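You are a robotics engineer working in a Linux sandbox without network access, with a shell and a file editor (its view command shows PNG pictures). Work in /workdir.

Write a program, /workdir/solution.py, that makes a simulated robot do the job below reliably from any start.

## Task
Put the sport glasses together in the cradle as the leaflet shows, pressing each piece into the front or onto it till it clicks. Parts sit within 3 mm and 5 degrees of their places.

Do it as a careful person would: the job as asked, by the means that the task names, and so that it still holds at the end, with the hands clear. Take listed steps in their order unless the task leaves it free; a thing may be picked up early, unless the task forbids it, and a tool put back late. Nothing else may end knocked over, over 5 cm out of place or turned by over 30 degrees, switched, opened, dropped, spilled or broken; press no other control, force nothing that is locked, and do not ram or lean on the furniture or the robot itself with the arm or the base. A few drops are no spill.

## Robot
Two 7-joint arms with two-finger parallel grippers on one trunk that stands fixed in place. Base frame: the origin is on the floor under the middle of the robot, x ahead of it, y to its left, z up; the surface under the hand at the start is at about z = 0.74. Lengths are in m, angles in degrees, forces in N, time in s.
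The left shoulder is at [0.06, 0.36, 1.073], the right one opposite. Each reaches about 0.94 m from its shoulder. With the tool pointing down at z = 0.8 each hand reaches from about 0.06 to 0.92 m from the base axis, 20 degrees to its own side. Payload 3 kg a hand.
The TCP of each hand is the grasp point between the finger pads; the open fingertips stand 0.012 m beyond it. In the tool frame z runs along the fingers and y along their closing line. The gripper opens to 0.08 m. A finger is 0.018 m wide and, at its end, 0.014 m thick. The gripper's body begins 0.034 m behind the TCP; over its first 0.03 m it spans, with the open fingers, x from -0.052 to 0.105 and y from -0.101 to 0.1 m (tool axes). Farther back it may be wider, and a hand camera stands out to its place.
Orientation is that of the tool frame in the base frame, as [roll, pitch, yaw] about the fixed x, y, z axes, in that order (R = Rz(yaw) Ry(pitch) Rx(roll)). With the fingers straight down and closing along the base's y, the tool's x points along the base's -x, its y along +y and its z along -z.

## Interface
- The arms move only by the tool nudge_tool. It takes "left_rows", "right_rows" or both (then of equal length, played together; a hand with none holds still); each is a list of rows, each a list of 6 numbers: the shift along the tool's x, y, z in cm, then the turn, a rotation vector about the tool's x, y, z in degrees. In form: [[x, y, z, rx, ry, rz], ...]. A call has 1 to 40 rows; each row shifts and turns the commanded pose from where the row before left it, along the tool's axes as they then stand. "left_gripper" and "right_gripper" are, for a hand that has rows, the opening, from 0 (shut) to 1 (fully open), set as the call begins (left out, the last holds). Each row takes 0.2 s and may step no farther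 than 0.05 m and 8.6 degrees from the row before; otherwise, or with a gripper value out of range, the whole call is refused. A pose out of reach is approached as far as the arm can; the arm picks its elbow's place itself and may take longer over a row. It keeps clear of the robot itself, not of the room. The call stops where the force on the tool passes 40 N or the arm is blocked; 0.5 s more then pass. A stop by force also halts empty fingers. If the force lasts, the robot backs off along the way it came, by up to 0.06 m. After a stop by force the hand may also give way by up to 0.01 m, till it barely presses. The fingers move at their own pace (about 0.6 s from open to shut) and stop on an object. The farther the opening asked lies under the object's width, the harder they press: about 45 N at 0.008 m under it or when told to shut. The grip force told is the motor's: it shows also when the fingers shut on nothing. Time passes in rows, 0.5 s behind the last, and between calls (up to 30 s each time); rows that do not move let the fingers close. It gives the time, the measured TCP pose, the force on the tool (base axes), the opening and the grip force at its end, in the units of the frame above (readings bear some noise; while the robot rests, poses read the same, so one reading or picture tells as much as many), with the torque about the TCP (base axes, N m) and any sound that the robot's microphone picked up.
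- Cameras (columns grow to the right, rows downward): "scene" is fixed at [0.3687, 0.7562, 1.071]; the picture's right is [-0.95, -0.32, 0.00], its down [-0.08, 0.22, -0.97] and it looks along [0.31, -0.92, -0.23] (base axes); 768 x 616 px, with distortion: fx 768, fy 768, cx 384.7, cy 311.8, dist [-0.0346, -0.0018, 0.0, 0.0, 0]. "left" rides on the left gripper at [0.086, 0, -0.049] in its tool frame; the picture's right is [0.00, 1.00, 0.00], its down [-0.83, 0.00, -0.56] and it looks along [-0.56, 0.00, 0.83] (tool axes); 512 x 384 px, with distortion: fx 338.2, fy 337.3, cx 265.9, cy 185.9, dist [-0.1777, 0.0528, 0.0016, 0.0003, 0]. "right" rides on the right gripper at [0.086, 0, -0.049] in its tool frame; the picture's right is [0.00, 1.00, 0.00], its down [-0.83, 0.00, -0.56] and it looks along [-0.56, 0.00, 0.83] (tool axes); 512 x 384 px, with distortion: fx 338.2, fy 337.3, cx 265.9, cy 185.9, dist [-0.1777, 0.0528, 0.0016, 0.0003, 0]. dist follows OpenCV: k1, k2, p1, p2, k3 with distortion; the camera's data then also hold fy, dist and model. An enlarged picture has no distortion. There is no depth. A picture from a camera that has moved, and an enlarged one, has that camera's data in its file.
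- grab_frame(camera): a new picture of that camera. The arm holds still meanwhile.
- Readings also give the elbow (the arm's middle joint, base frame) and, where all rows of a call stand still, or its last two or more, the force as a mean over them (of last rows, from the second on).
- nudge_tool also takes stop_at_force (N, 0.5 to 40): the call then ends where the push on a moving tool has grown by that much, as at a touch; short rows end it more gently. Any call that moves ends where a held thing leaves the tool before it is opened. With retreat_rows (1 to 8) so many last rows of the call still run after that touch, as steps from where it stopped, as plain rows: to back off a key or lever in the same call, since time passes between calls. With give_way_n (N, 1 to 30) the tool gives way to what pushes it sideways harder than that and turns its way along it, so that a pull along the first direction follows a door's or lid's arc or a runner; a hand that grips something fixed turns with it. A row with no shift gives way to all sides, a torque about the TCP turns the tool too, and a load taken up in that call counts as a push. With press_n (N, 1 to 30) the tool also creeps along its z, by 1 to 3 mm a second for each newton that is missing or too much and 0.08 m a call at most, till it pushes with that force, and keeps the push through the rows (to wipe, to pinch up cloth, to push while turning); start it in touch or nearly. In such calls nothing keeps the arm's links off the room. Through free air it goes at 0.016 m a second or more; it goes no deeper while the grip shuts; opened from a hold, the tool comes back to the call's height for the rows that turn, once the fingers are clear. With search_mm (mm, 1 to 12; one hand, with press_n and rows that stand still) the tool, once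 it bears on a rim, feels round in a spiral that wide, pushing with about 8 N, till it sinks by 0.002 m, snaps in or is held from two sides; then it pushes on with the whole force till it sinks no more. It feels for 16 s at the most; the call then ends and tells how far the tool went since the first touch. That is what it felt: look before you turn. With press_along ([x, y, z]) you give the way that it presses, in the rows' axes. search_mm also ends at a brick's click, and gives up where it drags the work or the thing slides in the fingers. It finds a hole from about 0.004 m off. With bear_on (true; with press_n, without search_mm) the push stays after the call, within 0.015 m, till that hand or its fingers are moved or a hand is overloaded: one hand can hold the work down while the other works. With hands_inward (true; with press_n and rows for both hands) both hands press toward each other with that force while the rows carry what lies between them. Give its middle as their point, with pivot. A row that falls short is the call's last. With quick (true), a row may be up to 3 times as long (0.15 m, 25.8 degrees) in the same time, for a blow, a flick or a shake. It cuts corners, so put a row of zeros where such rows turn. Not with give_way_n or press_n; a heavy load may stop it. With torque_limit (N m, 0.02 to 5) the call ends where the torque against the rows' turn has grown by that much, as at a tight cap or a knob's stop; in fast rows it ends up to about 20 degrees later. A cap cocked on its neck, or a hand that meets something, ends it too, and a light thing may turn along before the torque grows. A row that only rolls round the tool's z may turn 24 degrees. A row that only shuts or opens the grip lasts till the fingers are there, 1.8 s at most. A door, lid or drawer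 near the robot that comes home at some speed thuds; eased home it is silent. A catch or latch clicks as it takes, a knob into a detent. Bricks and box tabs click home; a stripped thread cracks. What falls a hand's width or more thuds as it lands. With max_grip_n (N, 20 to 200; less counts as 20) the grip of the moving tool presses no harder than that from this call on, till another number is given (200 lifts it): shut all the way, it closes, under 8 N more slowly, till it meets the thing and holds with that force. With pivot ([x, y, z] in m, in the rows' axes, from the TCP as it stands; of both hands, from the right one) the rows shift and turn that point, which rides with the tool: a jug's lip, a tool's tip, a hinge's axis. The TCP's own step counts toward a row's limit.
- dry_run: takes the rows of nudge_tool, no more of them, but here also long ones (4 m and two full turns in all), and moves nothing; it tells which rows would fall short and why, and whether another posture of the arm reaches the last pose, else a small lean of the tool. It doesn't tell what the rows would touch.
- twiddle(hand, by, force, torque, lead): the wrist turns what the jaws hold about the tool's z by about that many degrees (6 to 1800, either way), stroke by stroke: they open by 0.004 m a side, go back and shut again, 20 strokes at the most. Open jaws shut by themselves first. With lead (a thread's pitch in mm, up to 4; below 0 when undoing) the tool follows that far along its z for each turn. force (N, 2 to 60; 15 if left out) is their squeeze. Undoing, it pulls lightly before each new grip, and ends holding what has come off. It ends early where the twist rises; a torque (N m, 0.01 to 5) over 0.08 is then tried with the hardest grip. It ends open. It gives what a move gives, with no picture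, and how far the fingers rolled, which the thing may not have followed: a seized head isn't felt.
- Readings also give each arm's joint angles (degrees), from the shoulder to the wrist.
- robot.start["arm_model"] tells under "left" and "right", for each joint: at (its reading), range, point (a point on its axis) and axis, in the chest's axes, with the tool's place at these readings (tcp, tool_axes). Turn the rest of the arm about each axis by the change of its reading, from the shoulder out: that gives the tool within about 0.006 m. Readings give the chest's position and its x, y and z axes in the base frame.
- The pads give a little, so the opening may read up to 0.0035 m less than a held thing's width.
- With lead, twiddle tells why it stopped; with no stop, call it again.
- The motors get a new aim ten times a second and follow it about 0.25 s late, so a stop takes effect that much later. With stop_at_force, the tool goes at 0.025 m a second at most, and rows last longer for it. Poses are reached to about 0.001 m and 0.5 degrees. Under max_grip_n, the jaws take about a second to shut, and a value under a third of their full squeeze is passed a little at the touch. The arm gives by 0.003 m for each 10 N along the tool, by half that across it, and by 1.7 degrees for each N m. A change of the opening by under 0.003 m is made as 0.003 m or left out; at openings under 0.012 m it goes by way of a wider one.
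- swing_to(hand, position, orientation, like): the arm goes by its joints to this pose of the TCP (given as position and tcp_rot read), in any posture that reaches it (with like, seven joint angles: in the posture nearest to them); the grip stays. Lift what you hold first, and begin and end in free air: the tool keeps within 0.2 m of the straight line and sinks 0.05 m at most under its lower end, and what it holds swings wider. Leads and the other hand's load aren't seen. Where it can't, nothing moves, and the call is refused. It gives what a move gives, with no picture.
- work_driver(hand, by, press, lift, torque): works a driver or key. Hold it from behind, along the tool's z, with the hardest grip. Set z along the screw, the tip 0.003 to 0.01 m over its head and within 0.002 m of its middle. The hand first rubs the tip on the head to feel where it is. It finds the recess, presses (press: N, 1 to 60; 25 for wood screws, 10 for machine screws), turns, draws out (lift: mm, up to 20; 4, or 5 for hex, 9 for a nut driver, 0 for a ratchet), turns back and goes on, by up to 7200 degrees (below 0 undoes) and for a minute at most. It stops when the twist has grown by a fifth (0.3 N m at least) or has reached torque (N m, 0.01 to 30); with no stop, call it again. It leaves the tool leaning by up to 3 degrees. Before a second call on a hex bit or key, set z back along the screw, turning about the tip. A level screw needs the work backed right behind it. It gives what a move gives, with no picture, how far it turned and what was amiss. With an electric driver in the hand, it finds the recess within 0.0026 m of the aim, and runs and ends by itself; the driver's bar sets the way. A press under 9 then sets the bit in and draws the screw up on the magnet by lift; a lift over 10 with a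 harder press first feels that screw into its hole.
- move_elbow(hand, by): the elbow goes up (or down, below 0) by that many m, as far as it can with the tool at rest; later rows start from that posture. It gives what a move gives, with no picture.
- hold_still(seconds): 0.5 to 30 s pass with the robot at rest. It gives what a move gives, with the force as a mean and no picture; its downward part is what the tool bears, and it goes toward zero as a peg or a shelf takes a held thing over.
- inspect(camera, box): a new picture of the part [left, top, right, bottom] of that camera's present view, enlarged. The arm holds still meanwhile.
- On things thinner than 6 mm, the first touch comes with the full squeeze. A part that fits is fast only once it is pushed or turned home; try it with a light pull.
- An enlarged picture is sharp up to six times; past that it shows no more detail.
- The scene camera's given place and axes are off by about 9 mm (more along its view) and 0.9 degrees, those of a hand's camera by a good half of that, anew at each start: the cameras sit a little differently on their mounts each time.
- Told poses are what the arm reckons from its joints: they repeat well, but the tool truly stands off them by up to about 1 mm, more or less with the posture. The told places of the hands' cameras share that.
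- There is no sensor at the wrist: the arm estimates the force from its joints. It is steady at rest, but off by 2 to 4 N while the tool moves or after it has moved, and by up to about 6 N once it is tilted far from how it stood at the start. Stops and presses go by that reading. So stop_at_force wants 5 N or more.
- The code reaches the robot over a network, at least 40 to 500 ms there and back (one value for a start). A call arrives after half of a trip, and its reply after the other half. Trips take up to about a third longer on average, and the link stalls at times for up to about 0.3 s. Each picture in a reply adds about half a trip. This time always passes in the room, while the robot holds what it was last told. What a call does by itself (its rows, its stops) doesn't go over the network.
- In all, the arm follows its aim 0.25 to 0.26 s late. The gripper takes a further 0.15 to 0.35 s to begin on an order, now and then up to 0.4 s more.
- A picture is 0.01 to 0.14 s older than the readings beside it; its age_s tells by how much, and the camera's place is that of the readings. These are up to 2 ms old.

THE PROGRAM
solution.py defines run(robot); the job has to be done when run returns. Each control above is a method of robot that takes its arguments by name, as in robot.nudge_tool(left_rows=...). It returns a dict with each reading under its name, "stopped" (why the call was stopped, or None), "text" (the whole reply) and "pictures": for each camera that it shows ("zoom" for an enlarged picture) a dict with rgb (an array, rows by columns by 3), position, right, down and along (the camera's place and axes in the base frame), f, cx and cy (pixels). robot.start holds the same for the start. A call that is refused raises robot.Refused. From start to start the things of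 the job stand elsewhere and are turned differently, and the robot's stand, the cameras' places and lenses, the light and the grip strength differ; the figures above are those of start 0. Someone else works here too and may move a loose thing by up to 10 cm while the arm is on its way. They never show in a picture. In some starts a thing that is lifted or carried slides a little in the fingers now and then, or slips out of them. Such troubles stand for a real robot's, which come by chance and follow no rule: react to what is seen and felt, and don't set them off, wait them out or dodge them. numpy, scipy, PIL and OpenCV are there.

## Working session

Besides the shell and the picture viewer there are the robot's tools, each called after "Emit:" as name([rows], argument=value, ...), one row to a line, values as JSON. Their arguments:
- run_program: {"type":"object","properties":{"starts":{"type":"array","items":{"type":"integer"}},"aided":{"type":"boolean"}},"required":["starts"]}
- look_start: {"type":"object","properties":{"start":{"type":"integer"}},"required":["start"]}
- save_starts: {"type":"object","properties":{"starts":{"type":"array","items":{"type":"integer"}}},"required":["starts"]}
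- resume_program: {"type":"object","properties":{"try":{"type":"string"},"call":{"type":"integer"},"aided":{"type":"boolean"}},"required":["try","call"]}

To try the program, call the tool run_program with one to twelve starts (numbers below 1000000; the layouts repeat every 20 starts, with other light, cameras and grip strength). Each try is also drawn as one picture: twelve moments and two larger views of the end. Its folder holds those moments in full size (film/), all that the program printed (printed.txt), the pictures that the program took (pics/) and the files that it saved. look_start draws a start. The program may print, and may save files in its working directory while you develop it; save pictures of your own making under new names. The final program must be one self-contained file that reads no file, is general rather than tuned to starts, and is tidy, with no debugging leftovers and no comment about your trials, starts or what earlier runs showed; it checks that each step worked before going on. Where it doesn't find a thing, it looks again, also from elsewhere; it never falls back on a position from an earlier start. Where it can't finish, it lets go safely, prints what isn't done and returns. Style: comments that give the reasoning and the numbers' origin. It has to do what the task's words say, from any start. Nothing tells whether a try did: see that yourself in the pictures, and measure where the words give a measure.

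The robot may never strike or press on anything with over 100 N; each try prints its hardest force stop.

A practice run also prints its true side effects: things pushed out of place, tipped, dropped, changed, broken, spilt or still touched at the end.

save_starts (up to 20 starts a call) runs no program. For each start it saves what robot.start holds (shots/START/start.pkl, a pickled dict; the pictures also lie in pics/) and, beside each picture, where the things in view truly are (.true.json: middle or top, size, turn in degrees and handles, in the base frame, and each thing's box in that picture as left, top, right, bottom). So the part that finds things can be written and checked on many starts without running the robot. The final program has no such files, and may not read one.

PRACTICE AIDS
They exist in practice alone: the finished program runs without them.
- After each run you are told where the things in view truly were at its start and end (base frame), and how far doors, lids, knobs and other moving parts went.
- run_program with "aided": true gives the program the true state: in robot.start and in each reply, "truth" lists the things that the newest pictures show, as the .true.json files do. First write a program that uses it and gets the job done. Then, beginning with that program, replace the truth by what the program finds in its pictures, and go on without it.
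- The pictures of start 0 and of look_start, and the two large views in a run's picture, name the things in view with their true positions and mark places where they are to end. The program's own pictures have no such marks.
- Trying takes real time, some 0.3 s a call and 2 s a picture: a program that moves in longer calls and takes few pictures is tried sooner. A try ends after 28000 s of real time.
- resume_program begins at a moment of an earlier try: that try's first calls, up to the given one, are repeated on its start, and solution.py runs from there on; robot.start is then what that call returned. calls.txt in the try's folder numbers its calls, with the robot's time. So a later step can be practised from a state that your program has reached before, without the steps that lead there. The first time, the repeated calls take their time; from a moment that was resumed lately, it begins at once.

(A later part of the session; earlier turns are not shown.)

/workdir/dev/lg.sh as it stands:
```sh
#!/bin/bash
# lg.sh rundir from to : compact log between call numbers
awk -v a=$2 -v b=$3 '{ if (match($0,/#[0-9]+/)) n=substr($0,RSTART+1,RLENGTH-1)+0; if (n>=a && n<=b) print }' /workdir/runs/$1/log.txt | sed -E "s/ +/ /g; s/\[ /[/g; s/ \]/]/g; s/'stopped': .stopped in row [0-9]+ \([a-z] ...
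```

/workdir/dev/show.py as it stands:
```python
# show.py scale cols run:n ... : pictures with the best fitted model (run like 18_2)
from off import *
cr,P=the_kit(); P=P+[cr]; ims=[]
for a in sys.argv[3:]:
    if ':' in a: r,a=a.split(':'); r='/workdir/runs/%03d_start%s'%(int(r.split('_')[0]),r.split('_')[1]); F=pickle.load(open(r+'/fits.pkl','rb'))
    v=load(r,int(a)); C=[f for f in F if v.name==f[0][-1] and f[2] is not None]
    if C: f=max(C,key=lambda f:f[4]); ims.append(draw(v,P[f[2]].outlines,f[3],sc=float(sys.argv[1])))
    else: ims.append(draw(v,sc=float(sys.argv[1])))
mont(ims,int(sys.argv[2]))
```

```bash
cd /workdir; grep -n "PLAN\|^<!\|SWING" runs/020_start7/log.txt | cut -c1-200 | tail -40; ls runs/020_start7 | grep -v "^p0\|^p1" | head -50
```

```text
128:PLAN #129 front l [-102.  105.   32.    0.   -0.    0.] -> [71.  8. 32.  0. -0.  0.] G [70.6  5.  19.5] w 8.900000000000006 20.9 True dry 1 3.8s
184:PLAN #162 lens l [-227.  -16.   25.  -90.    5.    0.] -> [-37.   0.  38. -90.   5.   0.] G [0.4 0.  9.9] w 41.0 53.0 True dry 1 1.1s
247:PLAN #201 lens l [-142.  -16.   24.  -90.    0.    0.] -> [ 38.   0.  37. -90.   0.   0.] G [1. 0. 9.] w 41.0 53.0 True dry 1 0.8s
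319:PLAN #240 nose pad l [ 87.  73.  14. -53. -15.   0.] -> [ -79. -156.   14. -135.  -15.    0.] G [-10.8   1.8   0. ] w 11.0 23.0 False dry 2 10.1s
357:PLAN #277 nose pad r [ -84. -161.   15.  135.   50.    0.] -> [ -73. -148.   15.  135.  -27.    0.] G [11.5 -0.   6.7] w 15.0 27.0 False dry 1 3.6s
397:PLAN #315 nose pad r [ -81. -156.   14.  135.    0.    0.] -> [-16.  -0.  31.  88.   0.   0.] G [-4.5 -0.   9. ] w 15.0 27.0 True dry 1 1.9s
460:PLAN #346 nose pad r [ 19. -79.  16.  93.  40.   0.] -> [  -7. -162.   15.  -45.  -37.    0.] G [-11.9  -0.    6.8] w 15.0 27.0 False dry 1 3.8s
498:PLAN #382 nose pad l [  -2. -159.   16.  -46.   10.    0.] -> [ 10.  -2.  32. -91.  10.   0.] G [ 1.2  0.  10.4] w 15.0 27.0 True dry 1 2.4s
556:PLAN #414 brow pad r [153. -92.  15. 143.  50.   0.] -> [   7. -148.   17.  135.  -27.   -0.] G [ 0.  11.4  8.1] w 44.0 56.0 False dry 1 3.9s
597:PLAN #452 brow pad l [   1. -153.   14. -135.   -0.    0.] -> [-35.  28.  31. -91.   0.   0.] G [0. 0. 9.] w 8.0 20.0 True dry 1 3.0s
659:PLAN #484 brow pad r [352. -74.   7.  68.   5.   0.] -> [  -1. -154.   13.   45.    5.    0.] G [-0.   9.   0.8] w 44.0 56.0 False dry 9 19.3s
699:PLAN #529 brow pad l [  -5. -149.   15.   45.   50.    0.] -> [  -7. -148.   15. -135.  -27.   -0.] G [ 0.  11.1  7. ] w 44.0 56.0 False dry 1 3.9s
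739:PLAN #567 brow pad l [   0. -156.   14.  -45.   -0.    0.] -> [ 34.  28.  31. -90.   0.   0.] G [0. 0. 9.] w 8.0 20.0 True dry 1 3.2s
791:PLAN #596 side shield r [142.  16.  34.   0. -10.   0.] -> [-71.  -0.  48.  -0. -10.   0.] G [ 0.   0.5 32. ] w 2.9 14.9 True dry 1 2.6s
845:<! insert Trouble('the right arm finds no way')
877:<! insert Trouble('the right arm finds no way')
909:<! insert Trouble('the right arm finds no way')
941:<! insert Trouble('the right arm finds no way')
973:<! insert Trouble('the right arm finds no way')
1005:<! insert Trouble('the right arm finds no way')
1037:<! insert Trouble('the right arm finds no way')
1069:<! insert Trouble('the right arm finds no way')
1101:<! insert Trouble('the right arm finds no way')
1133:<! insert Trouble('the right arm finds no way')
1165:<! insert Trouble('the right arm finds no way')
1197:<! insert Trouble('the right arm finds no way')
1229:<! insert Trouble('the right arm finds no way')
1261:<! insert Trouble('the right arm finds no way')
1268:<! handle Lost('the side shield could not be fitted')
calls.txt
film
film.png
fits.pkl
joints.txt
log.txt
pics
printed.txt
solution.py
state0129.pkl
state0162.pkl
state0201.pkl
state0240.pkl
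state0277.pkl
state0315.pkl
state0346.pkl
state0382.pkl
state0414.pkl
state0452.pkl
state0484.pkl
state0529.pkl
state0567.pkl
state0596.pkl
```

```bash
cd /workdir; grep -n "PLAN\|^<!\|SWING" runs/020_start4/log.txt | cut -c1-200 | tail -50
```

```text
275:PLAN #229 lens r [-142.  -16.   24.   90.    0.    0.] -> [37.  0. 37. 90.  0.  0.] G [1. 0. 9.] w 41.0 53.0 True dry 1 1.2s
356:PLAN #270 nose pad r [  50. -157.   13.  127.    5.    0.] -> [   1. -156.   16.   45.    5.    0.] G [-12.2  -1.4   0. ] w 11.0 23.0 False dry 2 7.6s
394:PLAN #307 nose pad l [   6. -151.   15.  -45.   50.    0.] -> [  -7. -148.   15. -135.  -27.    0.] G [11.5  0.   6.7] w 15.0 27.0 False dry 1 5.8s
436:   SWING #348 [-31.8, -51.8, -0.4, 143.3, -0.1, 88.7, -33.6] None
438:PLAN #348 nose pad r [  -0. -154.   16.   39.   10.   -0.] -> [-9.  1. 32. 89. 10.  0.] G [ 1.2  0.  10.4] w 15.0 27.0 True dry 1 1.5s
508:PLAN #383 nose pad r [ 91. 158.   4.   8.  -0.   0.] -> [ -80. -155.   13.   90.    0.    0.] G [9.  0.5 0. ] w 11.0 23.0 False dry 2 4.4s
527:<! pick Trouble('the fingers met something over the nose pad')
541:PLAN #406 nose pad r [  91.  158.    4. -172.    5.    0.] -> [   0. -155.   13.   45.    5.    0.] G [9.6 0.7 0. ] w 11.0 23.0 False dry 2 8.5s
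577:PLAN #441 nose pad l [   3. -149.   15.  -45.   50.    0.] -> [  -7. -148.   15. -135.  -27.    0.] G [-11.5  -0.    6.7] w 15.0 27.0 False dry 1 3.5s
619:   SWING #482 [-31.6, -51.8, -0.5, 143.3, -0.2, 88.5, -33.8] None
621:PLAN #482 nose pad r [   1. -156.   15.   45.    5.    0.] -> [16.  1. 31. 89.  5.  0.] G [-3.2  0.   9.8] w 15.0 27.0 True dry 1 1.7s
684:PLAN #516 brow pad l [111.  92.  16. -92. -30.   0.] -> [  -4. -151.   16. -135.  -30.    0.] G [  0.  -11.8  -5.6] w 44.0 56.0 False dry 2 15.2s
705:PLAN #525 brow pad l [111.  92.  15. -92. -30.   0.] -> [  -2. -153.   15. -135.  -30.    0.] G [  0.  -11.5  -3.2] w 44.0 56.0 False dry 2 9.9s
742:   SWING #563 [-31.7, -51.9, -0.2, 143.4, -0.2, 88.5, -33.6] None
744:PLAN #563 brow pad l [   8. -163.   15. -135.   50.    0.] -> [  -7. -148.   15. -135.  -27.    0.] G [  0.  -11.1   7. ] w 44.0 56.0 False dry 1 4.4s
783:   SWING #602 [-31.7, -52.0, -0.2, 143.5, -0.1, 88.5, -33.4] None
785:PLAN #602 brow pad r [  -1. -154.   14.  135.    0.    0.] -> [-32.  31.  31.  89.   0.   0.] G [0. 0. 9.] w 8.0 20.0 True dry 1 1.8s
796:PLAN #608 brow pad r [  -2. -152.   14.  135.    0.    0.] -> [-32.  31.  31.  89.   0.   0.] G [0. 0. 9.] w 8.0 20.0 True dry 1 2.8s
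850:PLAN #637 brow pad r [ 313. -104.    6.   27.   15.   -1.] -> [  -0. -155.   14.   45.   10.    0.] G [ 0.2 -9.6  0. ] w 11.0 23.0 False dry 4 13.7s
895:PLAN #676 brow pad r [  -5. -160.   15.  134.   50.    0.] -> [   7. -148.   15.  135.  -27.    0.] G [ 0.  11.1  7. ] w 44.0 56.0 False dry 1 3.1s
934:PLAN #712 brow pad r [   2. -152.   15.   45.    5.    0.] -> [35. 29. 32. 89.  5.  0.] G [-0.9  0.  10. ] w 8.0 20.0 True dry 1 2.1s
988:PLAN #742 side shield r [142.  17.  34.   0.   5.   0.] -> [-69.   3.  48.  -1.   5.   0.] G [ 0.   1.3 32. ] w 2.9 14.9 True dry 1 1.8s
1045:PLAN #769 side shield r [228.  17.  34.   0.   5.   0.] -> [70. -0. 48. -1.  5.  0.] G [ 0.   1.3 32. ] w 2.9 14.9 True dry 1 1.7s
1108:PLAN #800 temple r [149.  90. 125.   0.   5.   0.] -> [-63.  16. 139.   0.   5.   0.] G [  6.9  -5.7 122.5] w 3.5 15.5 True dry 1 0.9s
1126:PLAN #806 temple r [156.  87. 124.  -0.   5.  -3.] -> [-63.  16. 139.   0.   5.   0.] G [  6.9  -5.7 122.5] w 3.5 15.5 True dry 1 1.3s
1195:PLAN #835 temple r [221.  90. 125.   0.  10.   0.] -> [ 65.  14. 139.  -1.  10.   0.] G [ -6.9  -5.5 122.5] w 3.5 15.5 True dry 1 1.3s
1213:PLAN #841 temple r [214.  88. 124.  -0.  10.   3.] -> [ 65.  14. 139.  -1.  10.   0.] G [ -6.9  -5.5 122.5] w 3.5 15.5 True dry 1 1.0s
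1282:PLAN #870 ear grip r [280. 100.   9.  96. -15.  -2.] -> [   0. -155.   13.   45.    5.    0.] G [9.1 0.  0.2] w 12.0 24.0 False dry 8 13.7s
1292:PLAN #883 ear grip r [280. 101.   9.  95. -15.  -2.] -> [  -2. -153.   13.   45.    5.    0.] G [ 8.8  0.  -2.3] w 12.0 24.0 False dry 8 11.9s
1328:PLAN #924 ear grip l [   1. -156.   15. -136.   50.    0.] -> [-76.  17. 145. -91. -40.   0.] G [-10.8   0.    5.9] w 12.0 24.0 True dry 1 2.5s
1417:<! insert Trouble('the ear grip did not click')
1463:<! insert Trouble('the ear grip did not click')
1483:   SWING #1030 [-31.8, -52.2, -0.4, 143.5, 0.0, 88.4, -33.7] None
1510:   SWING #1061 [-31.7, -51.6, -0.4, 143.1, 0.0, 88.8, -33.7] None
1512:PLAN #1061 ear grip l [   8. -162.   18.  -47.   25.    0.] -> [-65.  18. 142.  -1.  25.   0.] G [-0.   1.3  2.7] w 8.4 20.4 True dry 1 1.5s
1550:<! sight_post Trouble("the temple's end was not seen")
1551:<! insert Trouble("the temple's end was not seen")
1575:<! sight_post Trouble("the temple's end was not seen")
1576:<! insert Trouble("the temple's end was not seen")
1598:PLAN #1116 ear grip l [   8. -161.   18.  -48.   25.    0.] -> [-65.  18. 142.  -1.  25.   0.] G [0.  1.3 2.7] w 8.4 20.4 True dry 1 2.2s
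1637:<! sight_post Trouble("the temple's end was not seen")
1638:<! insert Trouble("the temple's end was not seen")
1662:<! sight_post Trouble("the temple's end was not seen")
1663:<! insert Trouble("the temple's end was not seen")
1685:PLAN #1172 ear grip l [   7. -162.   18.  -49.   25.    0.] -> [-65.  18. 142.  -1.  25.   0.] G [0.  1.3 2.7] w 8.4 20.4 True dry 1 1.9s
1723:<! sight_post Trouble("the temple's end was not seen")
1724:<! insert Trouble("the temple's end was not seen")
1748:<! sight_post Trouble("the temple's end was not seen")
1749:<! insert Trouble("the temple's end was not seen")
1763:<! handle Lost('the ear grip could not be fitted')
```

```bash
cd /workdir; sed -n 791,880p runs/020_start7/log.txt | sed -E "s/ +/ /g; s/\[ /[/g" | cut -c1-260
```

```text
PLAN #596 side shield r [142. 16. 34. 0. -10. 0.] -> [-71. -0. 48. -0. -10. 0.] G [0. 0.5 32. ] w 2.9 14.9 True dry 1 2.6s
> pick side shield #597
> park #597
 #599 t=856 l move 17 to [-400. -250. 450. 0. 0. 0.] err [0.8 1.3 0.8] F [0.3 -0.1 0.3] w 14.3 0.0 
< park None 
 #601 t=857 r move 1 to [399.87 -250.05 450.03 -0.02 -0. 0.01] err [-0.6 -0.2 0.2] F [0.8 -2.3 -0.5] w 48.8 0.1 
 #602 t=859 r go 3 to [399.75 -250.08 450.08 -0.05 -0.01 0.02] err [-0.5 -0.1 0.2] F [0.8 -2.3 -0.4] w 14.9 0.0 
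 #603 t=863 r move 14 to [142.5 15.98 79.15 0. -10. 0. ] err [0.2 -0.2 -0.1] F [1.2 -0.1 0. ] w 14.9 0.0 
> check side shield #603
 pic p0604 right check
 fit check ['p0604'] [142.5 15.5 2.2 0. 0. 0. ] by [-0.43 0.42 0. 0.33 0.11 0. ] share 0.79
 fit check ['p0604'] [142.5 15.5 2.2 0. 0. 0. ] by [-0.43 0.38 0. 0.41 0.11 0. ] share 0.79
 fit check ['p0604'] [142.5 15.5 2.2 0. 0. 0. ] by [-0.43 0.4 0. 0.31 0.11 0. ] share 0.79
 fit check ['p0604'] [147.5 15.5 2.2 0. 0. 0. ] by [1.6 -0.32 0. -0.01 -0.26 0. ] share 0.08
 fit check ['p0604'] [145. 19.83 2.2 0. 0. 0. ] by [-2.9 0.52 0. 0.01 0.02 0. ] share 0.62
 fit check ['p0604'] [140. 19.83 2.2 0. 0. 0. ] by [2.07 0.51 0. 0.01 0.07 0. ] share 0.63
 fit check ['p0604'] [137.5 15.5 2.2 0. 0. 0. ] by [1.1 0. 0. 0.01 0.02 0. ] share 0.08
 fit check ['p0604'] [140. 11.17 2.2 0. 0. 0. ] by [2.04 3.57 0. 0.04 0.15 0. ] share 0.75
 fit check ['p0604'] [145. 11.17 2.2 0. 0. 0. ] by [-2.95 3.57 0. 0.03 0.13 0. ] share 0.75
< check True [142.07 15.9 2.2 0.31 0.11 0. ] TRUE-est [0. -0.1 -0.2] tilt 0 yaw 0
 #605 t=864 r move 3 to [142.18 16.21 58.16 0. -10.31 -0.11] err [0.4 0.3 0.3] F [2.1 -1.7 -1. ] w 14.9 0.1 
 #606 t=866 r move 4 to [141.79 16.02 45.9 0.07 -10.53 -0.24] err [0.3 0.6 0.2] F [2.6 -0.3 -0.2] w 14.9 0.0 
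 #607 t=867 r move 4 to [141.9 15.75 38.02 0.03 -10.49 -0.26] err [0.1 0.2 -0.1] F [1.2 0.1 1.7] w 14.9 0.1 
 #608 t=868 r touch 5 to [142.11 16.09 34.27 0. -10.46 -0.28] err [-0. -0.1 0.4] F [-0.9 0.4 2. ] w 14.9 0.0 {'stop_at_force': 5.0} 
 #609 t=870 r jaws 4 to [142.11 16.09 34.27 0. -10.46 -0.28] err [0.2 0.1 0.5] F [-0.4 -1.3 1.6] w 3.0 34.9 {'max_grip_n': 200} 
 #610 t=871 r jaws 1 to [142.11 16.09 34.27 0. -10.46 -0.28] err [0.2 0.1 0.5] F [-0.5 -1.3 1.5] w 3.0 35.8 
 #611 t=874 r touch 11 to [142.11 16.09 54.27 0. -10.46 -0.28] err [-0.1 -0.5 0.6] F [2.3 -0.7 -2.2] w 3.0 34.8 {'stop_at_force': 10.0} 
 #612 t=875 r move 2 to [142.11 16.09 79.27 0. -10.46 -0.28] err [0.2 -0.7 0.5] F [1.2 -0.7 -1.7] w 3.0 34.9 
< pick True [142.07 15.9 2.2 0.31 0.11 0. ] 
> insert side shield #612
> check_hold side shield #612
 #614 t=877 r move 9 to [-70.97 -162.17 96.07 -0.45 -10. 0. ] err [-0. -0.2 0.4] F [0.7 0.5 0.5] w 3.0 34.9 
 pic p0615 right check_hold
 fit check_hold ['p0615'] [-70.98 -162.82 63.94 0.02 -0.06 -0.38] by [0.01 -0.07 -0.92 -0.02 -0.04 -0.07] share 1.00
 fit check_hold ['p0615'] [-70.98 -162.82 63.94 0.02 -0.06 -0.38] by [0.02 -0.07 -0.92 -0.02 -0.01 -0.06] share 1.00
 fit check_hold ['p0615'] [-70.98 -162.82 63.94 0.02 -0.06 -0.38] by [0.01 -0.07 -0.92 -0.02 -0.04 -0.05] share 1.00
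 fit check_hold ['p0615'] [-70.98 -162.82 63.94 0.02 -0.06 -0.38] by [0.02 -0.07 -0.92 -0.02 -0.02 -0.09] share 1.00
 fit check_hold ['p0615'] [-70.98 -162.82 63.94 0.02 -0.06 -0.38] by [0.05 -0.79 -0.47 -0.66 0. -0.41] share 1.00
 fit check_hold ['p0615'] [-70.98 -162.82 63.94 0.02 -0.06 -0.38] by [0.05 -0.78 -0.49 -0.71 -0.01 -0.42] share 0.99
 fit check_hold ['p0615'] [-70.98 -162.82 63.94 0.02 -0.06 -0.38] by [0.05 -0.79 -0.47 -0.65 0.01 -0.37] share 1.00
 fit check_hold ['p0615'] [-70.98 -162.82 63.94 0.02 -0.06 -0.38] by [0.05 -0.79 -0.48 -0.67 0. -0.36] share 1.00
< check_hold None [142.07 15.9 2.2 0.31 0.11 0. ] TRUE-est [0.4 -0.1 0.4] tilt 1 yaw -1
 dry #616 {'stopped': None, 'right hand would fall short': 'row 2, 3 (row 2: joint 1 at its end (1 is at the shoulder); short by 0.151 m and 0.0 degrees; another posture of the arm reaches the last pose)'}
 NOREACH r [[-71, 0, 97, 0, -10]] twist [-78]
 dry #617 {'stopped': None, 'right hand would fall short': 'row 2, 3 (row 2: joint 1 at its end (1 is at the shoulder); short by 0.151 m and 0.0 degrees; another posture of the arm reaches the last pose)'}
 NOREACH r [[-71, 0, 97, 0, -10]] twist [-78]
 dry #618 {'stopped': None, 'right hand would fall short': 'row 2, 3 (row 2: joint 1 at its end (1 is at the shoulder); short by 0.151 m and 0.0 degrees; another posture of the arm reaches the last pose)'}
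 NOREACH r [[-71, 0, 110, 0, -10]] twist [-78]
 dry #619 {'stopped': None, 'right hand would fall short': 'row 2, 3 (row 2: joint 1 at its end (1 is at the shoulder); short by 0.151 m and 0.0 degrees; another posture of the arm reaches the last pose)'}
 NOREACH r [[-71, 0, 170, 0, -10]] twist [-78]
 dry #620 {'stopped': None, 'right hand would fall short': 'row 2, 3 (row 2: joint 1 at its end (1 is at the shoulder); short by 0.142 m and 0.0 degrees; another posture of the arm reaches the last pose)'}
 NOREACH r [[-71, 0, 230, 0, -10]] twist [-78]
 dry #621 {'stopped': None, 'right hand would fall short': 'row 2, 3 (row 2: joint 1 at its end (1 is at the shoulder); short by 0.148 m and 0.0 degrees; another posture of the arm reaches the last pose)'}
 NOREACH r [[-71, 0, 300, 0, -10]] twist [-78]
<! insert Trouble('the right arm finds no way')
> recover side shield #621
 #622 t=880 r recover 3 to [-70.98 -162.21 96.16 -0.43 -10. 0.01] err [0.1 0.1 0.1] F [1.5 1. 0.4] w 3.0 34.8 
> park side shield #622
 #624 t=884 r move 16 to [400. -250. 450. 0. 0. 0.] err [-0.4 -1.7 -0. ] F [-1.7 -0.2 -2.1] w 3.0 35.2 
< park None [142.07 15.9 2.2 0.31 0.11 0. ] 
< recover None [142.07 15.9 2.2 0.31 0.11 0. ] 
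> insert side shield #624
> check_hold side shield #624
 #626 t=887 r move 16 to [-70.96 -160.77 97. -0.38 -10.02 -0.04] err [0.2 -1. -0.3] F [2.8 0.8 -1.9] w 3.0 35.1 
 pic p0627 right check_hold
 fit check_hold ['p0627'] [-70.77 -162.36 63.21 -0.1 0. -0.43] by [-0.02 -0.12 -1.55 -0.03 0.03 -0.07] share 1.00
 fit check_hold ['p0627'] [-70.77 -162.36 63.21 -0.1 0. -0.43] by [-0.02 -0.12 -1.55 -0.03 0.06 -0.08] share 1.00
 fit check_hold ['p0627'] [-70.77 -162.36 63.21 -0.1 0. -0.43] by [-0.02 -0.12 -1.54 -0.03 0.03 -0.06] share 1.00
 fit check_hold ['p0627'] [-70.77 -162.36 63.21 -0.1 0. -0.43] by [-0.02 -0.12 -1.54 -0.03 0.03 -0.06] share 1.00
 fit check_hold ['p0627'] [-70.77 -162.36 63.21 -0.1 0. -0.43] by [0.03 -1.42 -0.79 -1.23 0. -0.51] share 1.00
 fit check_hold ['p0627'] [-70.77 -162.36 63.21 -0.1 0. -0.43] by [0.03 -1. -0.91 -0.23 -0.07 -0.46] share 0.99
 fit check_hold ['p0627'] [-70.77 -162.36 63.21 -0.1 0. -0.43] by [0.04 -1. -0.9 -0.23 -0.06 -0.5 ] share 0.99
 fit check_hold ['p0627'] [-70.77 -162.36 63.21 -0.1 0. -0.43] by [0.04 -0.99 -0.9 -0.19 -0.05 -0.5 ] share 0.99
< check_hold None [142.07 15.9 2.2 0.31 0.11 0. ] TRUE-est [0.1 -1.5 0.7] tilt 1 yaw -1
 dry #628 {'stopped': None, 'right hand would fall short': 'row 2, 3 (row 2: joint 1 at its end (1 is at the shoulder); short by 0.151 m and 0.0 degrees; another posture of the arm reaches the last pose)'}
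 NOREACH r [[-71, 0, 99, 0, -10]] twist [-78]
 dry #629 {'stopped': None, 'right hand would fall short': 'row 2, 3 (row 2: joint 1 at its end (1 is at the shoulder); short by 0.151 m and 0.0 degrees; another posture of the arm reaches the last pose)'}
 NOREACH r [[-71, 0, 99, 0, -10]] twist [-78]
 dry #630 {'stopped': None, 'right hand would fall short': 'row 2, 3 (row 2: joint 1 at its end (1 is at the shoulder); short by 0.15 m and 0.0 degrees; another posture of the arm reaches the last pose)'}
 NOREACH r [[-71, 0, 110, 0, -10]] twist [-78]
 dry #631 {'stopped': None, 'right hand would fall short': 'row 2, 3 (row 2: joint 1 at its end (1 is at the shoulder); short by 0.149 m and 0.0 degrees; another posture of the arm reaches the last pose)'}
 NOREACH r [[-71, 0, 170, 0, -10]] twist [-78]
 dry #632 {'stopped': None, 'right hand would fall short': 'row 2, 3 (row 2: joint 1 at its end (1 is at the shoulder); short by 0.141 m and 0.0 degrees; another posture of the arm reaches the last pose)'}
 NOREACH r [[-71, 0, 230, 0, -10]] twist [-78]
 dry #633 {'stopped': None, 'right hand would fall short': 'row 2, 3 (row 2: joint 1 at its end (1 is at the shoulder); short by 0.141 m and 0.0 degrees; another posture of the arm reaches the last pose)'}
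 NOREACH r [[-71, 0, 300, 0, -10]] twist [-78]
<! insert Trouble('the right arm finds no way')
> recover side shield #633
 #634 t=890 r recover 3 to [-70.92 -160.98 96.94 -0.38 -10. -0.04] err [0.4 -0.4 -0. ] F [2.8 0.8 -1.7] w 3.0 34.8 
> park side shield #634
```

```bash
cd /workdir; dev/lg.sh 020_start4 924 1025 200
```

```text
 dry #925 {'stopped': None, 'left hand would fall short': 'row 3, 4, 5, 6, 7, 8, 9 (row 3: the arm would meet the other arm; short by 0.108 m and 28.0 degrees; another posture of the arm reaches the l
PLAN #924 ear grip l [1 -156 15 -136 50 0.] -> [-76 17 145 -91 -40 0.] G [-10.8 0 5.9] w 12.0 24.0 True dry 1 2.5s
> pick ear grip #925
> park #925
 #927 r move 15 to [400 -250 450 0 0 0.] err [-0.3 0.1 -1.] F [1.4 0.3 -0.8] w 17.0 0.0 
< park None 
 #929 l move 1 to [-400.1 -250.43 450.7 -0.33 -0.05 -0.12] err [-0.5 -0.1 0.5] F [-1.2 0.1 0.] w 47.4 0.0 
 #930 l go 3 to [-400.34 -250.48 450.95 -0.33 -0.05 -0.12] err [-0.2 -0.1 0.2] F [-1.3 0.1 0.] w 24.4 0.0 
 #931 l move 22 to [1.46 -156.43 60.04 -135.94 50 0.] err [-0.9 0.2 0.4] F [-0.6 -1.4 0.4] w 24.4 0.0 
> check ear grip #931
 pic p0932 left check
 fit check p0932 by [0.51 -0.06 0 0 0 0.05] share 0.82
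 fit check p0932 by [0.52 -0.09 0 0 0 0.] share 0.81
 fit check p0932 by [0.52 -0.07 0 0 0 0.02] share 0.81
 fit check p0932 by [-4.47 -0.08 0 0 0 0.03] share 0.81
 fit check p0932 by [-1.97 -4.42 0 0 0 0.01] share 0.81
 fit check p0932 by [-0.34 -0.96 0 0 0 0.05] share 0.54
 fit check p0932 by [5.13 0.34 0 0 0 0.12] share 0.82
 fit check p0932 by [0.42 2.35 0 0 0 1.43] share 0.19
 fit check p0932 by [1.09 1.05 0 0 0 -0.03] share 0.52
< check True [-2.52 -151.83 4.2 35.82 84.73 -35.82] TRUE-est [0.8 -1.2 -0.6] tilt 90 yaw 91
 #933 l move 4 to [1.6 -156.08 39.04 -135.83 50 0.] err [-0.3 -0.4 0.2] F [-0.2 -1 0.8] w 24.4 0.0 
 #934 l move 4 to [1.79 -155.78 26.93 -135.69 50.12 -0.04] err [-1 -0.1 0.3] F [-1.1 -1.6 0.3] w 24.4 0.0 
 #935 l move 4 to [2.43 -155.98 18.79 -135.66 50.14 -0.06] err [-0.6 -0.7 -0.2] F [-1.3 -0.5 0.1] w 24.4 0.2 
 #936 l touch 11 to [2.15 -155.54 10.16 -135.64 50.16 -0.08] err [0.4 -0.7 4.4] F [-0.8 -1.5 1.8] w 24.4 0.1 f5.0 {STOP}
 #937 l move 1 to [2.23 -155.84 15.02 -135.64 50.16 -0.08] err [0.2 -0.3 -0.4] F [-0.8 -1.4 1.3] w 24.4 0.2 
 #938 l jaws 4 to [2.48 -156.13 14.59 -135.54 50.15 -0.14] err [-0.8 -0.3 0.] F [-0.2 -1.5 0.8] w 11.1 30.8 {'max_grip_n': 200} 
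 #939 l jaws 1 to [2.48 -156.13 14.59 -135.54 50.15 -0.14] err [-0.8 -0.3 0.] F [0 -1.6 0.5] w 11.1 30.5 
 #940 l touch 11 to [2.48 -156.13 34.59 -135.54 50.15 -0.14] err [-0.2 -0.1 0.8] F [0 -2 -0.3] w 11.1 31.5 f10.0 
 #941 l move 2 to [2.48 -156.13 59.59 -135.54 50.15 -0.14] err [-0.8 -0.7 0.6] F [0.1 -1.3 -0.6] w 11.1 31.0 
< pick True [-2.52 -151.83 4.2 35.82 84.73 -35.82] 
> insert ear grip #941
> check_hold ear grip #941
 #943 l move 17 to [-75.3 -69.87 192.75 -90.68 -40 -0.] err [0.5 0 0.7] F [-1.3 0.3 -2.8] w 11.1 31.2 
 pic p0944 left check_hold
 fit check_hold p0944 by [-0.14 0.27 -0.01 0.22 -0.02 0.02] share 0.79
 fit check_hold p0944 by [-0.14 0.27 -0.01 0.21 -0.02 0.02] share 0.79
 fit check_hold p0944 by [-0.14 0.24 -0.01 0.2 -0.02 0.02] share 0.79
 fit check_hold p0944 by [-0.13 0.23 -0.01 0.2 -0.02 0.02] share 0.79
 fit check_hold p0944 by [-2.78 0.02 -0.12 0.01 -3.72 -0.02] share 0.99
 fit check_hold p0944 by [-2.73 0.02 -0.13 0 -3.7 -0.02] share 1.00
 fit check_hold p0944 by [-2.79 0.02 -0.13 0.01 -3.72 -0.02] share 0.99
 fit check_hold p0944 by [-2.72 0.02 -0.13 0.01 -3.64 -0.01] share 0.99
< check_hold None [-2.52 -151.83 4.2 35.82 84.73 -35.82] TRUE-est [0.4 -0.1 0.5] tilt 0 yaw 179
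 #946 l move 4 to [-75.16 16.48 192.76 -90.7 -39.98 0.2] err [1 -0.8 0.5] F [-1 0.6 -0.5] w 11.1 30.9 
> sight_post ear grip #946
 #947 l move 1 to [-75.35 -18.73 208.02 -90.71 -39.96 0.2] err [0.3 -0.3 -0.8] F [-1.4 1.3 -1.1] w 11.1 30.9 
 pic p0948 left sight_post
 #949 l move 2 to [-74.48 51.27 207.77 -90.71 -39.96 0.2] err [0.1 -1 -0.2] F [-1.8 -0.7 -1.7] w 11.1 31.3 
 pic p0950 left sight_post
 fit sight_post ['p0948', 'p0950'] [-71.52 22.65 18.5 0 0 -0.68] by [-3.27 0.14 0.35 0 0 0.] share 0.74
< sight_post [-67.96 16.71 141.85 0 0 -0.68] [-2.52 -151.83 4.2 35.82 84.73 -35.82] 
> feel_in ear grip #950
SEAT [-78.43 16.62 148.11 -90.7 -39.98 0.2]
 #951 l move 4 to [-78.43 16.62 184.11 -90.7 -39.98 0.2] err [0 -0.2 -0.2] F [-2 2 0.] w 11.1 30.8 
 #952 l move 3 to [-78.43 16.79 178.28 -90.73 -40.06 0.2] err [0.8 0 0.6] F [-0.9 0.9 -0.9] w 11.1 30.9 
 #953 l move 4 to [-79.01 16.59 174.63 -90.72 -40.02 0.2] err [1.4 0.3 0.6] F [-1.2 2.1 -0.6] w 11.5 31.1 
 #954 l move 3 to [-79.48 16.35 172.17 -90.7 -39.99 0.2] err [0.9 0.1 -0.5] F [-1.5 1.5 -1.] w 11.8 31.0 
 #955 l touch 36 to [-79.14 16.54 143.5 -90.71 -39.97 0.22] err [0.8 0.4 26.1] F [-1.4 1.5 -0.7] w 11.8 31.0 f8.0 {STOP}
 #956 l move 1 to [-79.28 16.39 174.59 -90.71 -39.97 0.22] err [-0.1 0.2 -0.3] F [-1.3 1.7 -1.5] w 11.8 31.0 
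 #957 l move 4 to [-77.33 16.62 184.11 -90.7 -39.98 0.2] err [-0.1 -0.3 0.5] F [-2.2 1 -0.9] w 11.8 31.3 
 #958 l move 4 to [-77.29 16.76 177.87 -90.7 -39.98 0.24] err [0.9 -0.2 -0.3] F [-1.5 -0.1 -0.8] w 11.8 30.7 
 #959 l move 3 to [-77.96 16.74 175.29 -90.73 -39.98 0.2] err [0.1 0.1 0.1] F [-0.3 0.4 -0.3] w 11.8 30.7 
 #960 l move 3 to [-77.41 16.56 172.52 -90.75 -39.98 0.18] err [0 -0.5 0.8] F [-0.9 0.9 -0.9] w 11.8 31.3 
 #961 l touch 38 to [-77.31 17.07 142.49 -90.75 -39.98 0.19] err [0.1 -0.4 27.4] F [-0.9 1.9 0.2] w 11.8 30.9 f8.0 {STOP}
 #962 l move 1 to [-77.41 16.51 174.9 -90.75 -39.98 0.19] err [0.2 0.2 -0.6] F [-1.9 1.6 -0.9] w 11.8 31.0 
 #963 l move 3 to [-77.88 17.57 184.11 -90.7 -39.98 0.2] err [0.2 0 -0.] F [-2.3 1 -1.6] w 11.8 31.0 
 #964 l move 3 to [-78 17.62 178.12 -90.67 -39.88 -0.03] err [0.5 -0.2 0.1] F [-1 1.5 -1.] w 11.8 30.7 
 #965 l move 4 to [-78.24 17.72 175.05 -90.7 -39.91 0.05] err [-0.4 -0.6 0.2] F [-0.5 0.5 -0.7] w 11.8 31.0 
 #966 l move 3 to [-77.57 18.06 172.42 -90.72 -39.93 0.09] err [-0.1 -0.7 -0.1] F [-1.5 2 -0.6] w 11.8 31.0 
 #967 l touch 37 to [-77.81 18.14 143.21 -90.73 -39.94 0.11] err [-0.3 0.2 26.5] F [-2.2 1.5 -0.6] w 11.8 31.3 f8.0 {STOP}
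 #968 l move 1 to [-77.61 17.95 174.69 -90.73 -39.94 0.11] err [-0.4 0.4 0.3] F [-1.4 1 -1.2] w 11.8 31.2 
 #969 l move 3 to [-78.98 17.57 184.11 -90.7 -39.98 0.2] err [0.2 -1 -0.7] F [-1.9 1.3 -0.8] w 11.8 30.8 
 #970 l move 3 to [-79.11 18.06 178.46 -90.67 -39.98 0.2] err [-0.1 0.4 -0.5] F [-1.7 0.8 -0.2] w 11.8 31.4 
 #971 l move 3 to [-78.92 17.31 175.42 -90.7 -39.98 0.2] err [0.4 0.2 -0.1] F [-1.1 1.7 -0.6] w 11.8 30.6 
 #972 l move 3 to [-79.31 17.45 172.7 -90.71 -39.98 0.2] err [0.1 -0.6 -0.5] F [-1.5 1.8 -0.4] w 11.8 31.4 
 #973 l touch 37 to [-79.1 18.05 143.5 -90.72 -39.98 0.2] err [0.1 -0.6 26.3] F [-1.6 1 -0.2] w 11.8 31.1 f8.0 {STOP}
 #974 l move 1 to [-79.26 17.4 174.8 -90.72 -39.98 0.2] err [0.3 0.1 -0.7] F [-0.5 0.4 -1.6] w 11.8 31.2 
 #975 l move 3 to [-79.53 16.62 184.11 -90.7 -39.98 0.2] err [-0.8 -0.3 0.6] F [-0.9 0.4 -1.4] w 11.8 30.8 
 #976 l move 4 to [-79.13 16.76 177.81 -90.67 -39.98 0.2] err [-0.3 -0.2 0.4] F [-1.3 0 -0.7] w 11.8 31.3 
 #977 l move 4 to [-79.33 16.76 174.85 -90.7 -39.98 0.2] err [0.4 0.2 0.3] F [-1.6 0.1 -1.3] w 11.8 30.6 
 #978 l move 3 to [-79.8 16.47 172.42 -90.71 -39.98 0.2] err [0.6 0.3 0.5] F [-0.9 0.9 -1.6] w 11.8 31.2 
 #979 l touch 38 to [-80.05 16.39 142.72 -90.72 -39.98 0.2] err [1.1 0.4 3.] F [-1.3 1.1 -0.8] w 11.8 31.1 f8.0 {STOP}
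> push ear grip #979
 #980 l push 1 to [-80.01 16.4 145.7 -90.72 -39.98 0.2] err [1 0.4 0.] F [-1.1 1.2 -1.1] w 11.8 30.7 
 #982 l touch 48 to [-80.01 16.4 107.7 -90.72 -39.98 0.2] err [-3.8 1.3 2.7] F [-8.5 1.5 2.9] w 11.8 30.5 f27.0 
 #983 l push 1 to [-80.01 16.4 110.41 -90.72 -39.98 0.2] err [-2.9 0.7 1.] F [-7.4 1.8 1.] w 11.8 30.5 
 #985 l touch 48 to [-80.01 16.4 72.41 -90.72 -39.98 0.2] err [-3.3 0.7 1.6] F [-6.5 3 2.3] w 11.8 31.0 f33.0 
< push False [-2.52 -151.83 4.2 35.82 84.73 -35.82] 
< feel_in False [-2.52 -151.83 4.2 35.82 84.73 -35.82] 
<! insert Trouble('the ear grip did not click')
> recover ear grip #985
 #986 l recover 3 to [-80.01 16.4 72.41 -90.72 -39.98 0.2] err [-3 0.5 1.1] F [-6 2.5 1.1] w 11.8 30.2 
 #987 l recover 4 to [-80.01 16.4 107.41 -90.72 -39.98 0.2] err [0.3 -0.1 0.7] F [-1.4 1.4 -2.9] w 11.8 31.0 
< recover None [-2.52 -151.83 4.2 35.82 84.73 -35.82] 
> insert ear grip #987
> check_hold ear grip #987
 #989 l move 6 to [-75.16 -70.09 192.76 -90.7 -39.98 0.2] err [1.2 0.8 0.5] F [-0.7 1.2 -1.2] w 11.8 30.9 
 pic p0990 left check_hold
 fit check_hold p0990 by [0 0 0 0 0 0.] share 0.00
 fit check_hold p0990 by [0 0 0 0 0 0.] share 0.00
 fit check_hold p0990 by [0 0 0 0 0 0.] share 0.00
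 fit check_hold p0990 by [0 0 0 0 0 0.] share 0.00
 fit check_hold p0990 by [0 0 0 0 0 0.] share 0.00
 fit check_hold p0990 by [4.37 0.16 4.78 0.07 -5.6 0.25] share 0.92
 fit check_hold p0990 by [4.49 0.02 4.84 -0.03 -6.91 0.04] share 0.88
 fit check_hold p0990 by [4.48 0.03 4.81 -0.03 -6.36 0.04] share 0.89
< check_hold None [-2.52 -151.83 4.2 35.82 84.73 -35.82] TRUE-est [-2.8 -0.7 -0.1] tilt 26 yaw 179
 #992 l move 4 to [-79.32 16.38 189.43 -90.93 -34.38 0.34] err [-0.5 -1 0.3] F [-2 0.9 -1.9] w 11.8 30.7 
> sight_post ear grip #992
 #993 l move 1 to [-80.06 -19.12 204.74 -90.84 -34.48 0.28] err [-0.9 -0.4 -0.4] F [-0.5 2.3 -1.1] w 11.8 31.1 
 pic p0994 left sight_post
 #995 l move 2 to [-79.04 50.87 204.4 -90.84 -34.48 0.28] err [0.1 -0.7 0.5] F [-1.8 0.6 -1.6] w 11.8 30.9 
 pic p0996 left sight_post
 fit sight_post ['p0994', 'p0996'] [-71.52 22.65 18.5 0 0 -0.68] by [9.2 1.94 -0.52 0 0 0.] share 0.75
< sight_post [-55.49 18.51 140.98 0 0 -0.68] [-2.52 -151.83 4.2 35.82 84.73 -35.82] 
> feel_in ear grip #996
SEAT [-70.12 18.32 143.91 -90.93 -34.38 0.34]
 #997 l move 4 to [-70.12 18.32 179.91 -90.93 -34.38 0.34] err [-0.4 -0.6 0.2] F [-1.1 2.2 -0.4] w 11.8 30.6 
 #998 l move 4 to [-69.81 18.78 173.77 -91.03 -34.62 0.37] err [-0.1 -0.2 1.] F [-1.4 1.6 0.4] w 11.8 31.1 
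 #999 l move 4 to [-70.07 18.54 170.07 -91.08 -34.59 0.32] err [0.1 -0.3 -0.2] F [-1.1 0.6 0.5] w 11.8 30.9 
 #1000 l move 2 to [-70.19 18.62 168.53 -91.14 -34.57 0.3] err [0.2 0.1 -0.2] F [-1.5 0.1 0.2] w 11.8 30.8 
 #1001 l touch 37 to [-70.21 18.28 139.07 -91.17 -34.55 0.27] err [-0.1 1.5 24.9] F [-1.8 0.2 -0.1] w 11.8 30.9 f8.0 {STOP}
 #1002 l move 1 to [-70.17 18.59 169 -91.17 -34.55 0.27] err [-0.1 0.1 0.1] F [-1.9 0.5 -1.4] w 11.8 30.7 
 #1003 l move 4 to [-69.02 18.32 179.91 -90.93 -34.38 0.34] err [-0.5 0.2 -0.6] F [-1.3 0 -2.6] w 11.8 31.3 
 #1004 l move 3 to [-68.78 18.21 174.22 -90.73 -34.33 0.19] err [0 0 0.3] F [-0.7 2.2 -0.5] w 11.8 31.5 
 #1005 l move 4 to [-68.96 18.29 170.78 -90.77 -34.28 0.2] err [-0.1 0 0.2] F [-0.6 1.9 -1.1] w 11.8 31.0 
 #1006 l move 3 to [-68.96 18.27 168.28 -90.79 -34.28 0.21] err [-0.1 0 -0.2] F [-0.9 2 -0.6] w 11.8 30.5 
 #1007 l touch 37 to [-68.99 18.32 139.09 -90.8 -34.28 0.21] err [0.6 0.4 23.2] F [-0.9 1 -0.6] w 11.8 30.8 f8.0 {STOP}
> push ear grip #1007
 #1008 l push 1 to [-68.97 18.28 162.28 -90.8 -34.28 0.21] err [0.7 0.4 -0.] F [-0.8 1 -0.7] w 11.8 30.4 
 #1009 l touch 48 to [-68.97 18.28 124.28 -90.8 -34.28 0.21] err [0.5 1.3 37.7] F [-2.3 0.6 2.7] w 11.8 30.7 f27.0 {STOP}
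 #1010 l push 1 to [-68.97 18.28 161.98 -90.8 -34.28 0.21] err [0.8 0.4 -0.1] F [-2.9 1.5 2.8] w 11.8 31.0 
 #1012 l touch 48 to [-68.97 18.28 123.98 -90.8 -34.28 0.21] err [1.8 0.6 0.5] F [-8.6 -0.4 4.5] w 11.5 30.8 f33.0 
< push False [-2.52 -151.83 4.2 35.82 84.73 -35.82] 
< feel_in False [-2.52 -151.83 4.2 35.82 84.73 -35.82] 
<! insert Trouble('the ear grip did not click')
> recover ear grip #1012
 #1013 l recover 3 to [-68.97 18.28 123.98 -90.8 -34.28 0.21] err [1.9 0.6 0.4] F [-8.5 0 4.2] w 11.5 30.7 
 #1014 l recover 4 to [-68.97 18.28 158.98 -90.8 -34.28 0.21] err [3.5 -0.2 -1.6] F [-1.4 0 -2.8] w 11.5 30.9 
< recover None [-2.52 -151.83 4.2 35.82 84.73 -35.82] 
> put_down ear grip #1014
 #1016 l move 21 to [-0.74 -154.18 63.83 -135.49 55.62 0.25] err [4 0.1 -2.] F [-0.5 -0.8 -0.2] w 11.5 31.1 
 #1017 l move 4 to [-0.74 -154.18 50.83 -135.49 55.62 0.25] err [0.2 0.4 0.2] F [0.1 -0.5 -0.1] w 11.5 30.8 
 #1018 l move 4 to [-0.82 -154.37 39.75 -135.47 55.56 0.15] err [0.6 0.5 0.1] F [0.7 -1.8 0.8] w 11.5 31.2 
 #1019 l touch 39 to [-1.1 -154.49 8.75 -135.48 55.55 0.1] err [-0.1 0.2 17.5] F [-1.2 -0.8 0.] w 11.5 31.0 f5.0 {STOP}
 #1020 l jaws 4 to [-0.83 -154.33 26.29 -135.48 55.55 0.1] err [-0.2 0 0.1] F [-0.8 -0.8 -0.9] w 18.5 0.0 
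 #1021 l jaws 1 to [-0.83 -154.33 26.29 -135.48 55.55 0.1] err [-0.2 0 0.1] F [-0.7 -0.9 -0.8] w 18.5 0.1 
 #1022 l move 3 to [-0.83 -154.33 51.29 -135.48 55.55 0.1] err [-0.3 -0.4 -0.6] F [-0.9 -1.2 -0.5] w 18.5 0.1 
 #1023 l move 1 to [-1.09 -154.71 70.69 -135.52 55.45 0.06] err [0.5 0.4 0.7] F [0.1 -1.2 -1.] w 18.5 0.0 
< put_down None [-2.52 -151.83 4.2 35.82 84.73 -35.82] 
> measure ear grip #1023
```

```bash
cd /workdir/dev; cat off.py; OMP_NUM_THREADS=1 python3 show.py 0.6 3 20_4:944 948 950 990 994 996
```

```text
import sys,glob,pickle,os
from scipy.optimize import least_squares
def _load(mods):
    for m in mods:
        f='/workdir/dev/%s.py'%m
        if os.path.exists(f): exec(compile(open(f).read(),f,'exec'),globals())
_load(open('/workdir/dev/mods').read().split())
np.set_printoptions(precision=2,suppress=True,linewidth=200)
def six(T): return np.r_[T[:3,3],rotvec(T)].round(2)
def tool6(T): return np.r_[T[:3,3],angles_of(T)].round(2)
def rundir(r): return glob.glob('/workdir/runs/%03d_*'%r)[0] if isinstance(r,int) else r
_W={}
def load(run,n,wb=True):
    b=rundir(run)+'/p%04d'%n; d=pickle.load(open(b+'.pkl','rb'))
    rgb=cv2.imread(b+'.png')[:,:,::-1]
    v=View(dict(rgb=rgb,f=d['f'][0],fy=d['f'][1],cx=d['c'][0],cy=d['c'][1],dist=d['dist']),d['tool'],d['mount'])
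    if 'white' not in d and wb and pics(rundir(run),'calibrate'):
        if run not in _W: _W[run]=whites(rundir(run))
        w=np.median(_W[run][d['side']],0); v.rgb=(v.rgb/w*w.mean()).astype(np.float32)
    v.hidden=np.unpackbits(d['hidden']).reshape(rgb.shape[:2]); v.d=d; v.name='p%04d'%n
    return v
def draw(v,outlines=(),T=None,sc=1.5,edges=True,col=(0,255,0)):
    im=np.clip(v.rgb,0,255); im[v.hidden>0]=im[v.hidden>0]*0.7+[40,0,40]
    im=cv2.resize(im.astype(np.uint8),None,fx=sc,fy=sc,interpolation=cv2.INTER_CUBIC)
    for o in outlines:
        p,n,f,ok=o.edges(v,T,3); q=v.project(apply(T,p))
        for a,b,k in zip(q,f,ok):
            good=k and np.linalg.norm(a-b)<1.5
            cv2.circle(im,tuple(int(round(x)) for x in (a+.5)*sc-.5),1,col if good else (255,0,255),-1)
    im=np.ascontiguousarray(im[::-1,::-1]); cv2.putText(im,v.name,(4,16),0,0.5,(255,255,0),1)
    return im
def mont(ims,cols=3,out='m'):
    h=max(i.shape[0] for i in ims);w=max(i.shape[1] for i in ims)
    W=np.zeros((h*((len(ims)+cols-1)//cols),w*min(cols,len(ims)),3),np.uint8)
    for k,i in enumerate(ims): W[k//cols*h:k//cols*h+i.shape[0],k%cols*w:k%cols*w+i.shape[1]]=i
    cv2.imwrite('/workdir/v/%s.png'%out,W[:,:,::-1])
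def plane(v,T,x0,x1,y0,y1,res,grid=5,gain=1):
    """view redrawn on the xy plane of T with a mm grid"""
    x=np.arange(x0,x1,1/res);y=np.arange(y1,y0,-1/res)
    P=apply(T,np.stack([*np.meshgrid(x,y),np.zeros((len(y),len(x)))],-1))
    im=np.clip(sample(v.rgb,v.project(P))*gain,0,255).astype(np.uint8).copy()
    for g in np.arange(np.ceil(x0/grid)*grid,x1,grid):
        c=int(round((g-x0)*res)); im[::4,min(c,len(x)-1)]=(0,255,255); cv2.putText(im,'%g'%g,(c+1,10),0,0.35,(255,255,255),1)
    for g in np.arange(np.floor(y1/grid)*grid,y0,-grid):
        c=int(round((y1-g)*res)); im[min(c,len(y)-1),::4]=(0,255,255); cv2.putText(im,'%g'%g,(1,c-1),0,0.35,(255,255,255),1)
    return im
def shape_fit(groups,make,p0,sp,reach=(12,8,5,3,3),pose_sp=(3,3,.01,.01,.01,2),view_sp=0.1):
    """groups: [(views,T)], make(p)->outlines. fits shape params p + pose per group (+small per-view shift)"""
    p0=np.array(p0,float); sp=np.ones(len(p0))*sp; n=len(p0); nv=sum(len(g[0]) for g in groups)
    S=np.r_[sp,np.concatenate([g[2] if len(g)>2 else pose_sp for g in groups]),np.ones(3*nv)*view_sp]; x=np.zeros(len(S))
    def un(x):
        y=x*S; out=[];k=n+6*len(groups)
        for i,g in enumerate(groups):
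            for v in g[0]: out.append((v,shift(*y[k:k+3])@g[1]@small(y[n+6*i:n+6*i+6]))); k+=3
        return p0+y[:n],out
    def sd(poly,q):
        a=poly;b=np.roll(poly,-1,0);d=b-a;L=np.linalg.norm(d,axis=1);m=L>1e-4;a,d,L=a[m],d[m],L[m]
        nn=np.c_[d[:,1],-d[:,0]]/L[:,None]; nn*=np.sign(((a-poly.mean(0))*nn).sum(1))[:,None]
        return ((q[:,None]-a)*nn).sum(-1).max(1)
    for r in reach:
        p,VT=un(x); O=make(p); obs=[]
        for v,T in VT:
            obs.append([(lambda e:e[2][e[3]])(o.edges(v,T,r)) for o in O])
        def res(x):
            p,VT=un(x); O=make(p); R=[]
            for (v,T),ob in zip(VT,obs):
                for o,q in zip(O,ob):
                    if len(q): R.append(np.min([sd(v.project(apply(T,silhouette(v,T,s))),q) for s in o.solids],0))
            R=np.concatenate(R); w=r/5
            return np.r_[np.sign(R)*np.sqrt(np.log1p((R/w)**2))*0.3,x]
        s=least_squares(res,x,diff_step=None,max_nfev=8,jac='2-point'); x=s.x
    p,VT=un(x); y=x*S
    return p,[g[1]@small(y[n+6*i:n+6*i+6]) for i,g in enumerate(groups)],VT
def pics(r,word): return [int(l.split()[1][1:]) for l in open(r+'/log.txt') if l.startswith('   pic') and word in l]
def whites(r):
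    W={}
    for n in pics(r,'calibrate'):
        v=load(r,n,False); P=np.array([[(x,y,13) for x in range(-60,61,10)] for y in (-5,5,15,25)],float)
        W.setdefault(v.d['side'],[]).append(np.median(sample(v.rgb,v.project(P)).reshape(-1,3),0))
    return W
```

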